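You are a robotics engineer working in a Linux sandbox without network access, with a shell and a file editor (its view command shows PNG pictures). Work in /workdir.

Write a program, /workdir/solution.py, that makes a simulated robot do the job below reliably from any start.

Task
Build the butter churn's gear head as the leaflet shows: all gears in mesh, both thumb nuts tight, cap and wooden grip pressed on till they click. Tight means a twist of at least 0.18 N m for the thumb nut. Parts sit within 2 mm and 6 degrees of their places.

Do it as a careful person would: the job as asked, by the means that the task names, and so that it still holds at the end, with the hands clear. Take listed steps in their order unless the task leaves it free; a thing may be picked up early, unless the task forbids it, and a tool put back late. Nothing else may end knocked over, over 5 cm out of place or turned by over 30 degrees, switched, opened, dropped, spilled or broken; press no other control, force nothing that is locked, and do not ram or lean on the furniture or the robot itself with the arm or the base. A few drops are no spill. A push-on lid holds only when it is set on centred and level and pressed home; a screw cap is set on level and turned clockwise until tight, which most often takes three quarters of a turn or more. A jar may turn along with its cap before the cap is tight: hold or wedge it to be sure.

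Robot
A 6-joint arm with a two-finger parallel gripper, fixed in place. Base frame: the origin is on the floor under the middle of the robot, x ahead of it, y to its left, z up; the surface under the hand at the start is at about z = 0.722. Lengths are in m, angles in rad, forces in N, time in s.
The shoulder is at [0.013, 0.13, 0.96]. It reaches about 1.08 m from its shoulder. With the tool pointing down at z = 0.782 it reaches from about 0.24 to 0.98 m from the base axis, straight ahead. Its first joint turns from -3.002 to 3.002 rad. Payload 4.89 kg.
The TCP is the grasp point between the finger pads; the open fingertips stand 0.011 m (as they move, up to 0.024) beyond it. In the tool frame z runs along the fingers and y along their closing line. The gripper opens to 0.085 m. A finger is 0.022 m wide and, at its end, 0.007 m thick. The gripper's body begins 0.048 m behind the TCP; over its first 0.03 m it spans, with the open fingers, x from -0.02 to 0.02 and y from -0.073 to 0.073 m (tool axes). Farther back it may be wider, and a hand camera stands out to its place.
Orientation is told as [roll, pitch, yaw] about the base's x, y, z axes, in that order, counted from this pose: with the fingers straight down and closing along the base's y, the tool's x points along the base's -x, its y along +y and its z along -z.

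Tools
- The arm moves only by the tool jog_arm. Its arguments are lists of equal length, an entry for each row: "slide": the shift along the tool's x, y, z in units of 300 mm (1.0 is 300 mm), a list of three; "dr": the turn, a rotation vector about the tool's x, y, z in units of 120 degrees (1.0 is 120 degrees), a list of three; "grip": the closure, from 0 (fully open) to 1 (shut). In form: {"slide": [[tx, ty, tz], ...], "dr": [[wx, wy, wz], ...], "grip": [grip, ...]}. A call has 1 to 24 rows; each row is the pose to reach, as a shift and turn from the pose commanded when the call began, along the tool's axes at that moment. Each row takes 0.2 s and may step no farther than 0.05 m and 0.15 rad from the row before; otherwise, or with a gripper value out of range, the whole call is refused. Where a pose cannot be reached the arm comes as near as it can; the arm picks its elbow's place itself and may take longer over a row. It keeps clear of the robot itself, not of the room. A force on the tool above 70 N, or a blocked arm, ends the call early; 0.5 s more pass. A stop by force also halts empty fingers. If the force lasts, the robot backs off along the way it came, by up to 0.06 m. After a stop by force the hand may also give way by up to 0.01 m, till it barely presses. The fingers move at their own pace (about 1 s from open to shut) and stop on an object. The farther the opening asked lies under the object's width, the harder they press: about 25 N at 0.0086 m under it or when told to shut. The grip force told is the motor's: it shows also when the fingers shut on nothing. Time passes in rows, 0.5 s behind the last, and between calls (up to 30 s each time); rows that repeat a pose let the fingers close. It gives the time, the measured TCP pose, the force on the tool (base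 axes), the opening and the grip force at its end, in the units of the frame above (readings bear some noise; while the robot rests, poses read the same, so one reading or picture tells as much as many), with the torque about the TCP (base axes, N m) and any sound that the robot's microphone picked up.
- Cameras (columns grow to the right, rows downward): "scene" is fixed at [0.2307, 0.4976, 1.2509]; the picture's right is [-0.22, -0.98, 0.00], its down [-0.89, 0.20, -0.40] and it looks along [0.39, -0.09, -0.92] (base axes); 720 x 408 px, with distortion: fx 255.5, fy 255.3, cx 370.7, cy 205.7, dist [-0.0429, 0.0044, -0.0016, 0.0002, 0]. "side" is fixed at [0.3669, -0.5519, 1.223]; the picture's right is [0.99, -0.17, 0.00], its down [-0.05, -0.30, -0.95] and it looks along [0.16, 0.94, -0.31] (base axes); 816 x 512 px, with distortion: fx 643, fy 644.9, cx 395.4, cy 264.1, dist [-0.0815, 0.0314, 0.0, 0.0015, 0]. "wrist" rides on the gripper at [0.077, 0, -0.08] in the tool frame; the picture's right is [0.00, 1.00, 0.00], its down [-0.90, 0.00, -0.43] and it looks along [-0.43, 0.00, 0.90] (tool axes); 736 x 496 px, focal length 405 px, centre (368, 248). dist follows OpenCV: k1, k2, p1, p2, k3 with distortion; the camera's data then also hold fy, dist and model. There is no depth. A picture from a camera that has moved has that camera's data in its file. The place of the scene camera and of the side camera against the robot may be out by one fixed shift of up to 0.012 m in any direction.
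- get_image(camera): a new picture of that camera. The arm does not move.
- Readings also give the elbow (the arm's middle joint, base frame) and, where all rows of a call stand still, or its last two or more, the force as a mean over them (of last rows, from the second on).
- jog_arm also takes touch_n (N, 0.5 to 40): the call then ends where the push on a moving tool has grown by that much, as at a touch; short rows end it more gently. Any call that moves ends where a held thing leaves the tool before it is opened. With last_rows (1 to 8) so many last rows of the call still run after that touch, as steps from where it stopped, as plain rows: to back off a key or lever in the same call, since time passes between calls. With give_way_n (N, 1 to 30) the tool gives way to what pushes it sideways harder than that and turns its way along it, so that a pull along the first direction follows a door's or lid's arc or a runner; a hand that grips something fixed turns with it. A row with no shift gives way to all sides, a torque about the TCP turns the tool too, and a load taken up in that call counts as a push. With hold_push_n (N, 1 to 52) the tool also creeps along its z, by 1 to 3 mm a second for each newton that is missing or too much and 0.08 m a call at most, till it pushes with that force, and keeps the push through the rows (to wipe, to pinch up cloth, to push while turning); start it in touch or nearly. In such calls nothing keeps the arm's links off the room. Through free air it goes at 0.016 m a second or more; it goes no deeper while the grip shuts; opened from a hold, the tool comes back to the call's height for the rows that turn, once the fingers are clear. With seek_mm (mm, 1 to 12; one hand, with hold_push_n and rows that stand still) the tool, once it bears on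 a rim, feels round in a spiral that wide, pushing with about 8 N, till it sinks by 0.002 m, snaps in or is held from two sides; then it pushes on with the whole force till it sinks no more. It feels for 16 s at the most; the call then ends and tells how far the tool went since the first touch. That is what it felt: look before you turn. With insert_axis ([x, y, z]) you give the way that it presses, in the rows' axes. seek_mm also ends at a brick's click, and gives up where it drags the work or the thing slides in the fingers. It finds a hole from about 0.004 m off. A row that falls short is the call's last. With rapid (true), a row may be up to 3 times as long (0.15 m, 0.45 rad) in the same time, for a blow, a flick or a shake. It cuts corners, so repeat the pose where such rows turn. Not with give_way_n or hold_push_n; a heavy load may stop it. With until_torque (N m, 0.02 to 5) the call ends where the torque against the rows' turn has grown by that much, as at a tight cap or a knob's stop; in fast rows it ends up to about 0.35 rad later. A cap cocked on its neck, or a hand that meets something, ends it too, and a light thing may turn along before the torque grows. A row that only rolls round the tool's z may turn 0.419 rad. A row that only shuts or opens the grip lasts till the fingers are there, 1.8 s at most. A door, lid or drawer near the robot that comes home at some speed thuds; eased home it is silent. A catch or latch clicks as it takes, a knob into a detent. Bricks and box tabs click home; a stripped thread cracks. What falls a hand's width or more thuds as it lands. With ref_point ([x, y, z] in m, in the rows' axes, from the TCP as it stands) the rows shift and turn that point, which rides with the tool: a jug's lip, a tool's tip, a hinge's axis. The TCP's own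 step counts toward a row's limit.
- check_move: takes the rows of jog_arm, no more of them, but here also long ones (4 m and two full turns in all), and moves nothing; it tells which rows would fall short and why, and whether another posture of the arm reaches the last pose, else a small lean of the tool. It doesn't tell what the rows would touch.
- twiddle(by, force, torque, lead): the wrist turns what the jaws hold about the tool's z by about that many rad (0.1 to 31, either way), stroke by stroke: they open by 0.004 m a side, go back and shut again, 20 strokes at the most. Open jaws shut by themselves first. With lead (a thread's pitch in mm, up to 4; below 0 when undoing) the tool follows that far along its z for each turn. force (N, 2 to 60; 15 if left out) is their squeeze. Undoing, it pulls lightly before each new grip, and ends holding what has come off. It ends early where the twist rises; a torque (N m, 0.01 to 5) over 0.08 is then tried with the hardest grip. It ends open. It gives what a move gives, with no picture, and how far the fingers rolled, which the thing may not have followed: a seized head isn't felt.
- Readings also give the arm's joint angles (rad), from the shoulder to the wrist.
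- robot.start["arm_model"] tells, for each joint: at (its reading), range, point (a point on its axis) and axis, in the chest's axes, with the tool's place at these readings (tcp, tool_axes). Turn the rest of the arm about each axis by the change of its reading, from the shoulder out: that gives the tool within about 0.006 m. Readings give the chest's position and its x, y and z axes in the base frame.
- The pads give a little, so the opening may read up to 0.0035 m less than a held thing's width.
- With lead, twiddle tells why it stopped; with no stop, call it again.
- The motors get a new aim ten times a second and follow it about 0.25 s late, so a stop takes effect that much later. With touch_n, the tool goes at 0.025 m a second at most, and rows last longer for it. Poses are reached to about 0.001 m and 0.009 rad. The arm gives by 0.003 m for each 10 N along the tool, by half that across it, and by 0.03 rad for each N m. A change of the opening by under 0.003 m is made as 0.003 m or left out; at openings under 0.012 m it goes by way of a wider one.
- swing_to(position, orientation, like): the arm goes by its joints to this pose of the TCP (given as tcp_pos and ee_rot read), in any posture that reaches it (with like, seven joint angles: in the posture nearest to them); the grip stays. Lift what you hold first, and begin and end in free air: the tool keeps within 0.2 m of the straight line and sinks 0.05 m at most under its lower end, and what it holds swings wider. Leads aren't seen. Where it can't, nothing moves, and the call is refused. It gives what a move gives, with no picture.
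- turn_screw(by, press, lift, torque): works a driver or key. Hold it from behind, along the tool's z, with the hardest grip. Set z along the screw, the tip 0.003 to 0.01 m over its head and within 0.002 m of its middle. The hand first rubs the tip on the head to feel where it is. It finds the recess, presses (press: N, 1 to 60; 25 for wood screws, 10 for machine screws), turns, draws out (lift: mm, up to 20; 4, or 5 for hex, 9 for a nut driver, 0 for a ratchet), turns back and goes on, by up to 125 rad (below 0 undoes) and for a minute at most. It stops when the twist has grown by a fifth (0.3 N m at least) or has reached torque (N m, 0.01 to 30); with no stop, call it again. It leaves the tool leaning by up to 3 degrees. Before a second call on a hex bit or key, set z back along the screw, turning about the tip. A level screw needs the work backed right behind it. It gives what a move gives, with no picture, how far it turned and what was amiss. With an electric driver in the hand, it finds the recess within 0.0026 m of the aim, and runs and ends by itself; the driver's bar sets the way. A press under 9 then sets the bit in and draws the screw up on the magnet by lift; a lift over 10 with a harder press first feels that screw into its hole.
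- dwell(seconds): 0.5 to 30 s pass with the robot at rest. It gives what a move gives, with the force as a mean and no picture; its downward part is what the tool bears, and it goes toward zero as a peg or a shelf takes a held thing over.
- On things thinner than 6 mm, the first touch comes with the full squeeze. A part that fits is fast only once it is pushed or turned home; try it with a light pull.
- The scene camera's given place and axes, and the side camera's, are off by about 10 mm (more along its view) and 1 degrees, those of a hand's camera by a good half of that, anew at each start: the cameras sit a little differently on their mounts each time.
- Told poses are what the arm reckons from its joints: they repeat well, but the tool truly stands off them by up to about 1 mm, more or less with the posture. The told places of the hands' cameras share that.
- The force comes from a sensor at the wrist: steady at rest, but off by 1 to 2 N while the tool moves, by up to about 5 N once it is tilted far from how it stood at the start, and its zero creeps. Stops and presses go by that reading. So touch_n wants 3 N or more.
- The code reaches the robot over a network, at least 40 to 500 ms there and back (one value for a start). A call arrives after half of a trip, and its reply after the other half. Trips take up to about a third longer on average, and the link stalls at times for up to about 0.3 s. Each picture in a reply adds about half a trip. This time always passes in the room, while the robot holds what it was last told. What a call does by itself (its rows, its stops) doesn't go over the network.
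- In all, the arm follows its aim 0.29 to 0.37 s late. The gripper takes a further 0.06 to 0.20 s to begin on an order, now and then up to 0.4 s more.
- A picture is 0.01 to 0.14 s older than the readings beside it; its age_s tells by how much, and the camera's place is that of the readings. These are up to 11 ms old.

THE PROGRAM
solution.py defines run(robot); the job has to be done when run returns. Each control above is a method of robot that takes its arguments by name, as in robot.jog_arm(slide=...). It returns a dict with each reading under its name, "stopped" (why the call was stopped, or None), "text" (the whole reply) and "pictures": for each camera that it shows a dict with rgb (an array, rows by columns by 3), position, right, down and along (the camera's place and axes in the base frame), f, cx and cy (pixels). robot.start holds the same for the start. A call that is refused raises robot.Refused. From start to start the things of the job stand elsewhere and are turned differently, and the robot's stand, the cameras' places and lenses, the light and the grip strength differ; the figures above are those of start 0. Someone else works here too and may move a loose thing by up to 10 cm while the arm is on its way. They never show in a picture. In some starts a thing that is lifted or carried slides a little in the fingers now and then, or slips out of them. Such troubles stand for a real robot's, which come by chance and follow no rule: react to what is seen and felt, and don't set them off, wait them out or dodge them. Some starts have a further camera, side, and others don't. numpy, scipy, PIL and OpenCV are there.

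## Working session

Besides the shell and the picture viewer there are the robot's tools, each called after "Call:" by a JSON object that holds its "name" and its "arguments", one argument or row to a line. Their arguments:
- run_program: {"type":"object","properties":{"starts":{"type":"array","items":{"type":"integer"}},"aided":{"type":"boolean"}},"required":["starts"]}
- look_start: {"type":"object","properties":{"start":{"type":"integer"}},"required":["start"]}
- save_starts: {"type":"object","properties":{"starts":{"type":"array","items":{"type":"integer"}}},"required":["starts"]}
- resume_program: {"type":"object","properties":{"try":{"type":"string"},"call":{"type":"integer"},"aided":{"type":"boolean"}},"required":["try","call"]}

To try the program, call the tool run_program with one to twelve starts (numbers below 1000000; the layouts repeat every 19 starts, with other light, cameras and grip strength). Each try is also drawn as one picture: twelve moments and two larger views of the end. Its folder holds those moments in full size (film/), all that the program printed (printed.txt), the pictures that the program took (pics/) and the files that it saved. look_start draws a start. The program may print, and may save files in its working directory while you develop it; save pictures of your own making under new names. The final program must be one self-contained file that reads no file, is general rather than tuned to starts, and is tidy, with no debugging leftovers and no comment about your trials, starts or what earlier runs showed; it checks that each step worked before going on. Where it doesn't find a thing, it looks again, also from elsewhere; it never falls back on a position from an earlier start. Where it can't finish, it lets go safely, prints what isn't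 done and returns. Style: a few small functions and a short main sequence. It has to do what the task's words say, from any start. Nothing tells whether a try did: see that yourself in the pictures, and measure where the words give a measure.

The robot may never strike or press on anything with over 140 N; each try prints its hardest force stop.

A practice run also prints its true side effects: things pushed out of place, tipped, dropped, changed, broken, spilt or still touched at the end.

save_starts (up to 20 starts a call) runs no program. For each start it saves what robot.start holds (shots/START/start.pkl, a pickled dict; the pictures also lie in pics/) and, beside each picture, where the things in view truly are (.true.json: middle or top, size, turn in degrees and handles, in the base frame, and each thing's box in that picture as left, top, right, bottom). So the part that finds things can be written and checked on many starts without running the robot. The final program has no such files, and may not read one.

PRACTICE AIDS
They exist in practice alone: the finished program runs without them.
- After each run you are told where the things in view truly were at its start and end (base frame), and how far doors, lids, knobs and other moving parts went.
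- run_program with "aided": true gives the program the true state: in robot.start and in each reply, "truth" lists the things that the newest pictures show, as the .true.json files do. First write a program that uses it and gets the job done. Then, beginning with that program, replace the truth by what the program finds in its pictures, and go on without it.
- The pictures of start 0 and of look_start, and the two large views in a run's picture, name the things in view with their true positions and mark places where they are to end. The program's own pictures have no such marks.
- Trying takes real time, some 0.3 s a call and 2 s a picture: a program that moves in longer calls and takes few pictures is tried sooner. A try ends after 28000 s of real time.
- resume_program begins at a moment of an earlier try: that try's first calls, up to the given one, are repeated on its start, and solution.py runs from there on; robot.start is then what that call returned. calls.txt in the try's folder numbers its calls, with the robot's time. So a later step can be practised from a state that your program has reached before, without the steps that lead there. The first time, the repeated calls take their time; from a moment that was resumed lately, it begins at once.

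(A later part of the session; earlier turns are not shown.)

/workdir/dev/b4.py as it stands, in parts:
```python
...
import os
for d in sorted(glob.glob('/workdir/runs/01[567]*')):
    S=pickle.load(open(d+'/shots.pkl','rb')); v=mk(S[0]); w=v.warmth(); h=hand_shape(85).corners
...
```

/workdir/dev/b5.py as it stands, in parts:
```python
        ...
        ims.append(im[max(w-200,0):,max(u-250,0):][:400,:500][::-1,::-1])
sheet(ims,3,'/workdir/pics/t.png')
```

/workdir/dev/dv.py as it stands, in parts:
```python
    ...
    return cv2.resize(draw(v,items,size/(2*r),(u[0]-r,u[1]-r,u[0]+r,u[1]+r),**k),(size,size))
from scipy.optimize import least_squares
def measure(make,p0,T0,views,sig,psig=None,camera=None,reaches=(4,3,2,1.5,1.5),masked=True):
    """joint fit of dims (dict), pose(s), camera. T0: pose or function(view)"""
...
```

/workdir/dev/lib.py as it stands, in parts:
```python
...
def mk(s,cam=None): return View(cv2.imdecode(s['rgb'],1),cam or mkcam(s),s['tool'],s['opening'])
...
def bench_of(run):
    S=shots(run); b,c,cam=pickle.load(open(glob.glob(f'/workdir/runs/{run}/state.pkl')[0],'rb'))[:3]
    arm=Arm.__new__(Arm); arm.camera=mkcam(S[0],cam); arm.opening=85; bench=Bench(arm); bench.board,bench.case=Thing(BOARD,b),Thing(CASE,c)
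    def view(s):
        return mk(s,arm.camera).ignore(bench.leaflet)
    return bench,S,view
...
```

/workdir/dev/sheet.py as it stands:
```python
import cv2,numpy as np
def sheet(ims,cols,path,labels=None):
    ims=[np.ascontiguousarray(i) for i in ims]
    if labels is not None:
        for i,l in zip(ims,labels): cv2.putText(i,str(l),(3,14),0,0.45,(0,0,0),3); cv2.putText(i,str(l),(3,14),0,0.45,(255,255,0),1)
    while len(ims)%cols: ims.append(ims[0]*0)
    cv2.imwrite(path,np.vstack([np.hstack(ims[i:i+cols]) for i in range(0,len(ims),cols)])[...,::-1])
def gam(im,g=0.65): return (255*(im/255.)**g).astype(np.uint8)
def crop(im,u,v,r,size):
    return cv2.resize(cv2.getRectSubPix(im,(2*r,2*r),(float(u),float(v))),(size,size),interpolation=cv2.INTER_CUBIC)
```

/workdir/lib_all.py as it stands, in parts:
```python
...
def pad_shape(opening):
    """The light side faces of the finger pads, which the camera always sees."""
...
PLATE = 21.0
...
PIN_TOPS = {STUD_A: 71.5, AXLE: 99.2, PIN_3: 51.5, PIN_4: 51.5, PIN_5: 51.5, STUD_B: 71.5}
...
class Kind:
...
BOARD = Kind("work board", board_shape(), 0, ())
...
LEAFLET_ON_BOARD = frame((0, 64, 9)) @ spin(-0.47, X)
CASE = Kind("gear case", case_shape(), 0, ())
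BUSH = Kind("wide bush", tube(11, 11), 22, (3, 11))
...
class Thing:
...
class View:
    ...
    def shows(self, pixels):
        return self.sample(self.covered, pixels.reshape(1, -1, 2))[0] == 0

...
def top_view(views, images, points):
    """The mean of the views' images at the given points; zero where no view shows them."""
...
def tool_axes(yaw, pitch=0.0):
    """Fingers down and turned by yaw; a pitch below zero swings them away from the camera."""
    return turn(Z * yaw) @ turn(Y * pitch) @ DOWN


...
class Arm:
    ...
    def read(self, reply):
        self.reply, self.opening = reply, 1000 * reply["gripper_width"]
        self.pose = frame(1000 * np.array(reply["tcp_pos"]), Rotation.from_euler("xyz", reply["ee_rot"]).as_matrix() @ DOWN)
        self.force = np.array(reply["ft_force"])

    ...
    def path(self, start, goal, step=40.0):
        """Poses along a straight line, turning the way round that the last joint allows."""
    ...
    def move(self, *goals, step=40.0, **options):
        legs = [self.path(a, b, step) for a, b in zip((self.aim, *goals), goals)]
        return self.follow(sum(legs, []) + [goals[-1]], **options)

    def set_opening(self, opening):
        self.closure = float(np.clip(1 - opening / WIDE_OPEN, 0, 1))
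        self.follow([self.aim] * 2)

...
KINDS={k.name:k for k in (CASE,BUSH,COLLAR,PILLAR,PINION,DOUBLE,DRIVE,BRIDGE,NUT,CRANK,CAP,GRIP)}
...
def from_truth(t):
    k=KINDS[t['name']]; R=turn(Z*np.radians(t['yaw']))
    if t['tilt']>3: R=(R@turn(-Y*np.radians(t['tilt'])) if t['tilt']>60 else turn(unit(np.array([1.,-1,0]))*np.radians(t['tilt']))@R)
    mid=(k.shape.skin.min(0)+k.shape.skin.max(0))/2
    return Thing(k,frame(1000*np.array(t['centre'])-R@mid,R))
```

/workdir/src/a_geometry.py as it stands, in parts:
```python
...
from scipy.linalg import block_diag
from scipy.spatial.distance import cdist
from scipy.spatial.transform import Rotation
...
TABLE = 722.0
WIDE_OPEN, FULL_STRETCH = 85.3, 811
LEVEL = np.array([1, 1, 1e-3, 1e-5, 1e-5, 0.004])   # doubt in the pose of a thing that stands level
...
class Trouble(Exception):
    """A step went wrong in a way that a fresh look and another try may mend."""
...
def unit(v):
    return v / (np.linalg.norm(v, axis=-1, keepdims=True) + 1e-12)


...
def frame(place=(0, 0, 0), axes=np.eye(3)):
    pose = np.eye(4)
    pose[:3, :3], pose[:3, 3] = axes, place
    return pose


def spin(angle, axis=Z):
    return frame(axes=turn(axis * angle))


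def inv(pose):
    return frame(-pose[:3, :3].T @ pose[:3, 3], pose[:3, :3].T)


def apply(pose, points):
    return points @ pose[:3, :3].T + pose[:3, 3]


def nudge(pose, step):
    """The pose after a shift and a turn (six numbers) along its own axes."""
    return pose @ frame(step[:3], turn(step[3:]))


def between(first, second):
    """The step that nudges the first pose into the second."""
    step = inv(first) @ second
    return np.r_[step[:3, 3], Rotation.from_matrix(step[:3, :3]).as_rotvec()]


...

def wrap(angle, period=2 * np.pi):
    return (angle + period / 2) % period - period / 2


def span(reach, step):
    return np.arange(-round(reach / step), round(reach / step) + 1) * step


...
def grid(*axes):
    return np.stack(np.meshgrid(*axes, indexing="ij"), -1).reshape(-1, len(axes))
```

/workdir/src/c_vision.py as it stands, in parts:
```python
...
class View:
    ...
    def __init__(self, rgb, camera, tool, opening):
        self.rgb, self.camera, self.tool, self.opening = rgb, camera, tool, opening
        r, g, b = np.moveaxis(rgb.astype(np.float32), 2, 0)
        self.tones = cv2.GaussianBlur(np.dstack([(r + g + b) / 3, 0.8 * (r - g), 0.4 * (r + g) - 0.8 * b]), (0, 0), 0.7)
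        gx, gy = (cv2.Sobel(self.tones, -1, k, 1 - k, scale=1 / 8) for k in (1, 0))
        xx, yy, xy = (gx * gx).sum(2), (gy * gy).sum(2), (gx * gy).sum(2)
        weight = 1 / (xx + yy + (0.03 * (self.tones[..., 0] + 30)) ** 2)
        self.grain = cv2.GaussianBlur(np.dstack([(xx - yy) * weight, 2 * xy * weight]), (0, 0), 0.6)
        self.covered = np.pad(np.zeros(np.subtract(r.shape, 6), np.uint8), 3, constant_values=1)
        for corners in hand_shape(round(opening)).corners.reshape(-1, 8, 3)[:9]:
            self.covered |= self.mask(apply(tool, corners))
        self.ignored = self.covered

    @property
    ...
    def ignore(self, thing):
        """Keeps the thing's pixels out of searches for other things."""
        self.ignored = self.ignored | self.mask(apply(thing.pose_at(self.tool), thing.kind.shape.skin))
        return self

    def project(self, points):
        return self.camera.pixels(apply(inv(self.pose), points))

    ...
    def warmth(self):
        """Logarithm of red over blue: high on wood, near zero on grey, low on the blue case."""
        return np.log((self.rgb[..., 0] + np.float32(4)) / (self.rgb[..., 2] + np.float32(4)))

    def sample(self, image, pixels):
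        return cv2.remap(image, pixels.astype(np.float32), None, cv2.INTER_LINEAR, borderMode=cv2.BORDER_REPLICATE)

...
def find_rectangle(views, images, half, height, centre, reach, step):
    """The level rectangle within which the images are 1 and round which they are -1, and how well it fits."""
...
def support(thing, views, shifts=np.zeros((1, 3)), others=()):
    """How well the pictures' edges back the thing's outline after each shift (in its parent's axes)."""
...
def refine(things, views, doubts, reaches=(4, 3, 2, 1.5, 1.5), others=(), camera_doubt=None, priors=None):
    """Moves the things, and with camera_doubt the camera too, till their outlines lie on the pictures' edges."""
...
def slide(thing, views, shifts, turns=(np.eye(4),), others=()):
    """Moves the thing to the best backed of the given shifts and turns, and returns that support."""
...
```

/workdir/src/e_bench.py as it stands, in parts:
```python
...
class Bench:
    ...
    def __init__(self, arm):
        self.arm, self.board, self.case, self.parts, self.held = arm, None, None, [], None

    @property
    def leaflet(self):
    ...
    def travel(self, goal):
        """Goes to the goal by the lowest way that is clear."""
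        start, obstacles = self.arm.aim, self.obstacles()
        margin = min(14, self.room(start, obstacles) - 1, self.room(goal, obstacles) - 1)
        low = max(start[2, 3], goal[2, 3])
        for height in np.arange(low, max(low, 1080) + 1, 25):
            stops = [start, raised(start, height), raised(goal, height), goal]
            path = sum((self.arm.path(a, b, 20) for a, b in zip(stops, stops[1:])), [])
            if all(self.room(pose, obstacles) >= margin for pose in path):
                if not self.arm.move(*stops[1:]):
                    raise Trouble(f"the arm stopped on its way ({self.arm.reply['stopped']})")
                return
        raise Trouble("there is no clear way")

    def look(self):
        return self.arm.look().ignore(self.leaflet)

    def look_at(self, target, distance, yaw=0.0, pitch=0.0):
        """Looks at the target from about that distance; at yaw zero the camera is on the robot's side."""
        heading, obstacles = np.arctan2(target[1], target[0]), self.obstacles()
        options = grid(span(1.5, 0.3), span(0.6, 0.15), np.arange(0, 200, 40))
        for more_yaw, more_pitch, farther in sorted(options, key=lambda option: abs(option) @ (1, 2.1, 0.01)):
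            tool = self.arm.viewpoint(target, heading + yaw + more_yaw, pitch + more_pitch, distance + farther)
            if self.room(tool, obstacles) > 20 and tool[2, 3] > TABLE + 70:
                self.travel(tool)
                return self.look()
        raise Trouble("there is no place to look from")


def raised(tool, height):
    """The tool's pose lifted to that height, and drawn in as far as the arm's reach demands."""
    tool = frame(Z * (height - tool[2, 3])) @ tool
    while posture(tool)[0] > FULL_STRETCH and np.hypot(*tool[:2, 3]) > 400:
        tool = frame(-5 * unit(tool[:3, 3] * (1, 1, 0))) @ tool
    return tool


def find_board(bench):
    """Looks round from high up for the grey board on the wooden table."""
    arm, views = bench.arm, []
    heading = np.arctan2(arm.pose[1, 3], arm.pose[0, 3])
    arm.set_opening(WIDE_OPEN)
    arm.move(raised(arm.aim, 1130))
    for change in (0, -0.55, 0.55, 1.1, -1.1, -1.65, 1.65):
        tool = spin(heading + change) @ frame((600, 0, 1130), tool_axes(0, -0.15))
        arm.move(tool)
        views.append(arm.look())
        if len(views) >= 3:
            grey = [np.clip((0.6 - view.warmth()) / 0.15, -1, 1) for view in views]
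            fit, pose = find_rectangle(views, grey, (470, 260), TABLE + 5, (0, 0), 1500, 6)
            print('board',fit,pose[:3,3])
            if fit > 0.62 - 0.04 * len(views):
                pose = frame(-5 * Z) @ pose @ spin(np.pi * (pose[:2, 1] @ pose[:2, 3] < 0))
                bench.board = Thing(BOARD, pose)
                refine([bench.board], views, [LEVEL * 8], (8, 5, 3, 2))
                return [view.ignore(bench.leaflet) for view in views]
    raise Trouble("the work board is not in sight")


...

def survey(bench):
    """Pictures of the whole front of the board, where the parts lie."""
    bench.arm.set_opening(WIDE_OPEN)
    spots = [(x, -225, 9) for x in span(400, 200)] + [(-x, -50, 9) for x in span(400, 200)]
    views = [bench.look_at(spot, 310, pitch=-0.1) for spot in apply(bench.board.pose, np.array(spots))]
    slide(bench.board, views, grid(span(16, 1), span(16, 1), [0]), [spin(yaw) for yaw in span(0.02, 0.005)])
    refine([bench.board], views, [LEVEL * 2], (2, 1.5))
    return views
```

```bash
cd /workdir
./py - <<'E'
p='/workdir/src/e_bench.py'; s=open(p).read()
a=s.index('def find_board'); b=s.index('def survey')
s=s[:a]+'''def overlook(arm, heading):
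    arm.move(raised(arm.aim, 1130), spin(np.clip(heading, -1.8, 1.8)) @ frame((540, 0, 1130), tool_axes(0, -0.15)))
    return arm.look()


def find_grey(views):
    grey = [np.clip((0.55 - view.warmth()) / 0.15, -1, 1) for view in views]
    return find_rectangle(views, grey, (470, 260), TABLE + 5, (0, 0), 1500, 6)


def find_board(bench):
    """Looks round from high up for the grey board on the wooden table."""
    start, views = heading_of(bench.arm.pose[:3, 3]), []
    bench.arm.set_opening(WIDE_OPEN)
    for change in (0, -0.8, 0.8, -1.6, 1.6):
        views.append(overlook(bench.arm, start + change))
        fit, pose = find_grey(views)
        if fit > 0.15:
            views += [overlook(bench.arm, heading_of(pose[:3, 3]) + side) for side in (0.4, 0, -0.4)]
            fit, pose = find_grey(views)
        print('board',fit,pose[:3,3])
        if fit > 0.42:
            bench.board = Thing(BOARD, frame(-5 * Z) @ pose @ spin(np.pi * (pose[:2, 1] @ pose[:2, 3] < 0)))
            refine([bench.board], views, [LEVEL * 8], (8, 5, 3, 2))
            return [bench.prepare(view) for view in views]
    raise Trouble("the work board is not in sight")


def find_blue(views, centre, reach, step):
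    """The case's pose from its blue plate alone; its two ends are not told apart."""
    blue = [np.clip((-0.2 - view.warmth()) / 0.1, -1, 1) for view in views]
    fit, pose = find_rectangle(views, blue, (125, 52), TABLE + 9 + PLATE, centre, reach, step)
    print('blue',fit,pose[:3,3])
    if fit < 0.25:
        raise Trouble("the case is not in sight")
    return frame(-PLATE * Z) @ pose


def match_each(case, views, turns):
    """Copies of the case, each matched to one view alone, and their mean support."""
    copies = [Thing(case.kind, case.pose) for _ in views]
    scores = [slide(copy, [view], grid(span(12, 0.75), span(12, 0.75), [0]), turns) for copy, view in zip(copies, views)]
    for copy, view in zip(copies, views):
        refine([copy], [view], [[2, 2, 2, 0.02, 0.02, 0.02]], (2, 1.5))
    return np.mean(scores), copies


def reconcile(case, copies, pads, views):
    """Moves the case and the camera so that they agree with what each single view showed."""
    camera, marks = views[0].camera, np.array([(x, 0, z) for x, top in PIN_TOPS.items() for z in (PLATE, top)])
    camera_pose, case_pose, pad_marks = camera.pose, case.pose, pads.kind.shape.points[::8]

    def pixels(poses, pad_pose):
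        return np.vstack([views[0].project(apply(views[0].tool @ pad_pose, pad_marks)),
                          *(view.project(apply(pose, marks)) for pose, view in zip(poses, views))])

    def misfit(step):
        camera.pose, case.pose = nudge(camera_pose, step[:6]), nudge(case_pose, step[6:])
        return np.r_[(pixels([case.pose] * len(views), np.eye(4)) - seen).ravel(), 30 * step[3:6]]

    seen = pixels([copy.pose for copy in copies], pads.pose)
    misfit(least_squares(misfit, np.zeros(12), loss="soft_l1", x_scale=[1, 1, 1, 0.01, 0.01, 0.01] * 2).x)
    pads.pose = np.eye(4)


def calibrate(case, views):
    """Finds the camera's true place on the hand, and the case, from the finger pads and the case's pins."""
    camera, pads = views[0].camera, Thing(Kind("pads", pad_shape(views[0].opening), 0, ()), np.eye(4), True)
    sight = unit(11 * X + 5 * Z - camera.pose[:3, 3])
    slide(pads, views[::2], grid(span(14, 0.6), span(14, 0.6), span(18, 3)) @ [Y, np.cross(Y, sight), sight])
    refine([pads], views, [[3] * 3 + [1e-4] * 3])
    camera.pose, pads.pose = inv(pads.pose) @ camera.pose, np.eye(4)
    plate, turns = find_blue(views, case.middle, 180, 2), [spin(yaw) for yaw in span(0.03, 0.015)]
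    ends = [match_each(Thing(CASE, plate @ spin(end)), views, turns) for end in (0, np.pi)]
    print('ends',[e[0] for e in ends])
    copies = max(ends, key=lambda end: end[0])[1]
    case.pose = copies[0].pose
    reconcile(case, copies, pads, views)
    refine([case, pads], views, [[5, 5, 5, 0.02, 0.02, 0.03], [0.4] * 3 + [0.002] * 3], (3, 2, 2, 1.5, 1.5),
           camera_doubt=[6, 6, 6, 0.01, 0.01, 0.01])
    print('cal',np.array([support(case,[v])[0] for v in views]),support(pads,views),between(camera.told,camera.pose)*[1,1,1,57,57,57],'case',case.middle,case.pose[:3,2])
    return np.median([support(case, [view]) for view in views])


def find_case(bench, views):
    """Finds the case and walks round it, till the camera is calibrated on it."""
    stations = np.array([(-2.0, 0.2, 240, 30), (-1.1, -0.25, 300, -30), (-0.2, 0.25, 220, 0),
                         (0.7, -0.3, 300, 40), (1.6, 0.1, 250, -40), (2.3, 0.25, 330, 0)])
    for change in (0, 0.4, -0.4):
        bench.case = Thing(CASE, find_blue(views, bench.board.middle, 600, 4))
        bench.arm.set_opening(60)
        close = [bench.look_at(apply(bench.case.pose, np.array([x, 0, 45])), distance, yaw + change, pitch)
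                 for yaw, pitch, distance, x in stations]
        if calibrate(bench.case, close) > 0.4:
            return
        bench.arm.camera.pose = bench.arm.camera.told
        views = [bench.prepare(overlook(bench.arm, heading_of(bench.board.middle) + side)) for side in (0.3, -0.3)]
    raise Trouble("the case's pins cannot be made out")


'''+s[b:]
s=s.replace('''    def look(self):
        return self.arm.look().ignore(self.leaflet)''','''    def prepare(self, view):
        """Hides the leaflet's drawings from searches and takes the board's colour as the view's grey."""
        pixels = view.ignore(self.leaflet).project(apply(self.board.pose, grid(span(460, 8), span(250, 8), [9])))[None]
        colours = view.sample(view.rgb, pixels)[view.sample(view.ignored, pixels) == 0]
        if len(colours) > 40:
            self.grey = np.median(colours[np.ptp(colours, axis=1) < 0.35 * colours.max(1) + 1], axis=0)
        view.grey = self.grey
        return view

    def look(self):
        return self.prepare(self.arm.look())''')
s=s.replace("None, None, [], None\n","None, None, [], None\n        self.grey = np.full(3, 128.0)\n")
s=s.replace("np.arctan2(target[1], target[0])","heading_of(target)")
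s=s.replace("({self.arm.reply['stopped']})","({self.arm.reply['stopped'] or 'out of reach'})")
open(p,'w').write(s)
p='/workdir/src/a_geometry.py'; s=open(p).read()
s=s.replace('from scipy.spatial.distance','from scipy.optimize import least_squares\nfrom scipy.spatial.distance')
s=s.replace('def wrap(','''def heading_of(point):
    return np.arctan2(point[1], point[0])


def wrap(''')
open(p,'w').write(s)
p='/workdir/src/c_vision.py'; s=open(p).read()
s=s.replace("self.ignored = self.covered\n","self.ignored, self.grey = self.covered, np.full(3, 128.0)\n")
s=s.replace('''        return np.log((self.rgb[..., 0] + np.float32(4)) / (self.rgb[..., 2] + np.float32(4)))''','''        red, _, blue = np.moveaxis((self.rgb + 4.0) / (self.grey + 4), 2, 0)
        return np.log(red / blue).astype(np.float32)''')
open(p,'w').write(s)
p='/workdir/dev/lib.py'; s=open(p).read()
s=s.replace("return mk(s,arm.camera).ignore(bench.leaflet)","return bench.prepare(mk(s,arm.camera))")
open(p,'w').write(s)
E
cat > dev/b6.py <<'E'
from lib import *
import os,time
for d in sorted(glob.glob('/workdir/runs/01[567]*')):
    if not os.path.exists(d+'/state.pkl'): continue
    r=os.path.basename(d); bench,S,view=bench_of(r); cam=bench.arm.camera; cam.pose=cam.told; t=time.time()
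    V=[view(s) for s in S if s['tag']=='cal']; calibrate(bench.case,V)
    tr=[1000*np.array(t['centre']) for s in S for t in s['truth'] if t['name']=='gear case'][0]
    V=[view(s) for s in S if s['tag']=='survey']
    slide(bench.board, V, grid(span(8, 1), span(8, 1), [0]), [spin(yaw) for yaw in span(0.01, 0.005)]); refine([bench.board], V, [LEVEL * 2], (2, 1.5))
    print('==',r,'err',bench.case.middle-tr,'board',support(bench.board,V),'%.1fs'%(time.time()-t))
    pickle.dump((bench.board.pose,bench.case.pose,cam.pose),open(d+'/state.pkl','wb'))
E
./py dev/b6.py | grep -v '^blue' | paste - - - | sed 's/np.float64//g; s/\(0\.[0-9][0-9]\)[0-9]*/\1/g; s/case \[[^]]*\] \[[^]]*\]//'
```

```text
ends [(0.24), (0.53)]	cal [0.63 0.7  0.65 0.66 0.53 0.7 ] [0.89] [-1.28 -7.25 -9.43  0.12 -0.25  0.38] 	== 015_start19 err [ 0.48 -0.21  0.65] board [0.66] 2.4s
ends [(0.50), (0.25)]	cal [0.62 0.5  0.64 0.57 0.53 0.6 ] [0.9] [-3.05  8.23  0.42 -0.26  0.44  0.51] 	== 015_start31 err [0.35 0.27 0.07] board [0.67] 2.4s
ends [(0.22), (0.52)]	cal [0.53 0.64 0.61 0.67 0.6  0.63] [0.87] [ 3.2   2.65 -5.15 -0.73 -1.02  0.03] 	== 016_start20 err [-0.48  0.33 -0.3 ] board [0.65] 2.5s
ends [(0.23), (0.57)]	cal [0.67 0.61 0.62 0.61 0.56 0.57] [0.91] [-1.72 -5.11  6.43 -0.32 -0.4  -0.43] 	== 016_start21 err [-0.68 -0.01 -0.5 ] board [0.66] 2.3s
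ends [(0.57), (0.24)]	cal [0.58 0.68 0.56 0.66 0.56 0.56] [0.9] [ 0.62 -0.88  9.65  0.22 -0.77  0.61] 	== 016_start22 err [-0.52  0.16 -0.39] board [0.66] 2.3s
ends [(0.22), (0.54)]	cal [0.61 0.62 0.53 0.59 0.49 0.5 ] [0.89] [ 4.47 -2.17 10.08  0.37  0.12  0.15] 	== 016_start24 err [ 0.11 -0.43  0.43] board [0.68] 2.3s
ends [(0.23), (0.57)]	cal [0.69 0.62 0.65 0.55 0.54 0.6 ] [0.89] [-0.8  -1.3  -7.21 -0.02 -0.37 -0.13] 	== 016_start25 err [ 0.72 -0.04  0.12] board [0.72] 2.4s
ends [(0.23), (0.55)]	cal [0.66 0.72 0.63 0.65 0.55 0.61] [0.89] [-0.78  1.15  4.94 -0.29 -0.41 -0.16] 	== 016_start26 err [ 0.02  0.39 -0.02] board [0.61] 2.5s
ends [(0.24), (0.54)]	cal [0.56 0.51 0.64 0.54 0.52 0.57] [0.89] [ 2.85 -1.68 -3.57 -0.18  0.06 -0.19] 	== 016_start27 err [-0.1  -0.38 -0.16] board [0.64] 2.4s
ends [(0.24), (0.53)]	cal [0.72 0.72 0.62 0.68 0.58 0.67] [0.89] [-1.16 -0.68  5.17 -0.62 -0.01  0.13] 	== 016_start38 err [ 0.11 -0.14  0.4 ] board [0.61] 2.4s
ends [(0.24), (0.58)]	cal [0.67 0.59 0.63 0.6  0.54 0.55] [0.9] [ 0.57 -7.84  1.85 -0.05 -0.15 -0.06] 	== 017_start32 err [-0.59  0.19  0.02] board [0.71] 2.4s
ends [(0.53), (0.20)]	cal [0.51 0.63 0.55 0.58 0.54 0.54] [0.89] [-8.06  5.93  0.2  -0.31  0.17 -0.19] 	== 017_start33 err [-0.33 -0.14  0.26] board [0.69] 2.3s
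ends [(0.55), (0.22)]	cal [0.62 0.66 0.51 0.68 0.45 0.54] [0.9] [-3.58 -3.48 13.43 -0.06 -0.71 -0.18] 	== 017_start34 err [-0.11 -0.44  0.03] board [0.64] 2.4s
ends [(0.48), (0.20)]	cal [0.51 0.53 0.5  0.54 0.49 0.56] [0.87] [ 2.33 -1.53 -4.65  0.11  0.93  0.34] 	== 017_start35 err [-0.01 -0.23  0.17] board [0.73] 2.4s
ends [(0.23), (0.55)]	cal [0.63 0.6  0.53 0.6  0.52 0.54] [0.88] [-4.26 -5.33 -0.45 -0.27 -0.39 -0.07] 	== 017_start36 err [-0.4  -0.44  0.18] board [0.73] 2.3s
ends [(0.55), (0.24)]	cal [0.53 0.61 0.52 0.54 0.55 0.59] [0.87] [ -5.13  -4.08 -11.72   0.     0.28  -0.03] 	== 017_start37 err [-0.94  0.81 -0.43] board [0.69] 2.4s
ends [(0.56), (0.27)]	cal [0.56 0.65 0.59 0.73 0.59 0.68] [0.9] [ 2.96  8.69  0.13 -0.38 -0.5   0.34] 	== 017_start50 err [0.31 0.44 0.38] board [0.71] 2.5s
```

```bash
cd /workdir && cat > dev/c1.py <<'E'
from lib import *
import os,collections
ST=collections.defaultdict(list)
def feats(v): 
    L=np.log((v.rgb+4.)/(v.grey+4)); return np.dstack([L.mean(2),L[...,0]-L[...,1],L[...,1]-L[...,2]]).astype(np.float32)
for d in sorted(glob.glob('/workdir/runs/01[567]*')):
    if not os.path.exists(d+'/state.pkl'): continue
    r=os.path.basename(d); bench,S,view=bench_of(r); S=[s for s in S if s['tag']=='survey']
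    for s in S:
        v=view(s); F=feats(v)
        for t in s['truth']:
            if t['name'] not in KINDS or t['name']=='gear case' or (t['tilt']>3 and 'grip' not in t['name']): continue
            th=from_truth(t); sk=th.kind.shape.skin; mid=(sk.min(0)+sk.max(0))/2
            P=apply(th.pose,sk) if 'grip' not in t['name'] else th.middle+grid(span(6,2),span(6,2),[5])
            px=v.project(P); 
            if v.shows(px).mean()<.9: continue
            ST[t['name']].append(np.median(v.sample(F,px[None])[0],0))
        P=apply(bench.board.pose,grid(span(450,30),[-290,-320],[0])); px=v.project(P); k=v.shows(px)
        if k.sum()>5: ST['table'].append(np.median(v.sample(F,px[None])[0][k],0))
for k,a in ST.items(): a=np.array(a); print('%-12s'%k,len(a),np.percentile(a,3,axis=0),np.median(a,0),np.percentile(a,97,axis=0))
ims=[]
for r in ('016_start22','017_start34'):
    bench,S,view=bench_of(r); V=[view(s) for s in S if s['tag']=='survey']
    P=apply(bench.board.pose,grid(span(520,2),np.arange(-360,130,2),[18])).reshape(521,-1,3)
    def busy(v):
        gx, gy = (cv2.Sobel(v.tones, -1, k, 1 - k, scale=1 / 8) for k in (1, 0))
        xx, yy, xy = (gx * gx).sum(2), (gy * gy).sum(2), (gx * gy).sum(2)
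        w = 1 / (xx + yy + (0.03 * (v.tones[..., 0] + 30)) ** 2)
        T=cv2.GaussianBlur(np.dstack([(xx+yy)*w,(xx-yy)*w,2*xy*w]),(0,0),7); return T[...,0]-np.hypot(T[...,1],T[...,2])
    B=top_view(V,[busy(v) for v in V],P); C=np.dstack([top_view(V,[v.rgb[...,c].astype(np.float32) for v in V],P) for c in range(3)])
    ims+=[gam(C).transpose(1,0,2)[::-1],np.repeat(np.clip(B*700,0,255).astype(np.uint8).T[::-1,:,None],3,2)]
sheet([cv2.resize(i,None,fx=1.4,fy=1.4) for i in ims],2,'/workdir/pics/t.png')
E
./py dev/c1.py
```

```text
drive gear   37 [-1.21  0.99  0.1 ] [-0.71  1.17  0.15] [-0.52  1.34  0.25]
crank        47 [-1.26  0.03 -0.  ] [-0.78  0.06  0.03] [-0.62  0.1   0.06]
wooden grip  61 [-0.44  0.2   0.4 ] [0.12 0.3  0.53] [0.42 0.42 0.64]
table        85 [-0.29  0.23  0.42] [0.02 0.31 0.49] [0.17 0.41 0.58]
wide bush    54 [-0.82 -0.69  0.47] [-0.18 -0.59  0.54] [ 0.04 -0.52  0.66]
pinion       88 [-0.63 -0.03 -0.  ] [-0.27  0.02  0.04] [-0.04  0.07  0.09]
pillar       102 [-1.36 -0.01 -0.04] [-1.02  0.03  0.01] [-0.59  0.11  0.06]
double gear  50 [-1.22  0.24  0.85] [-0.76  0.34  1.  ] [-0.47  0.47  1.16]
thumb nut    98 [-1.19  0.2   0.72] [-0.81  0.31  0.98] [-0.21  0.47  1.19]
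collar       102 [ 0.15 -0.07 -0.01] [ 0.42 -0.03  0.03] [0.71 0.02 0.08]
bridge       47 [-0.07 -0.01  0.  ] [0.08 0.03 0.05] [0.37 0.08 0.11]
axle cap     52 [-0.33  0.03  0.59] [0.1  0.07 0.87] [0.25 0.19 1.07]
```

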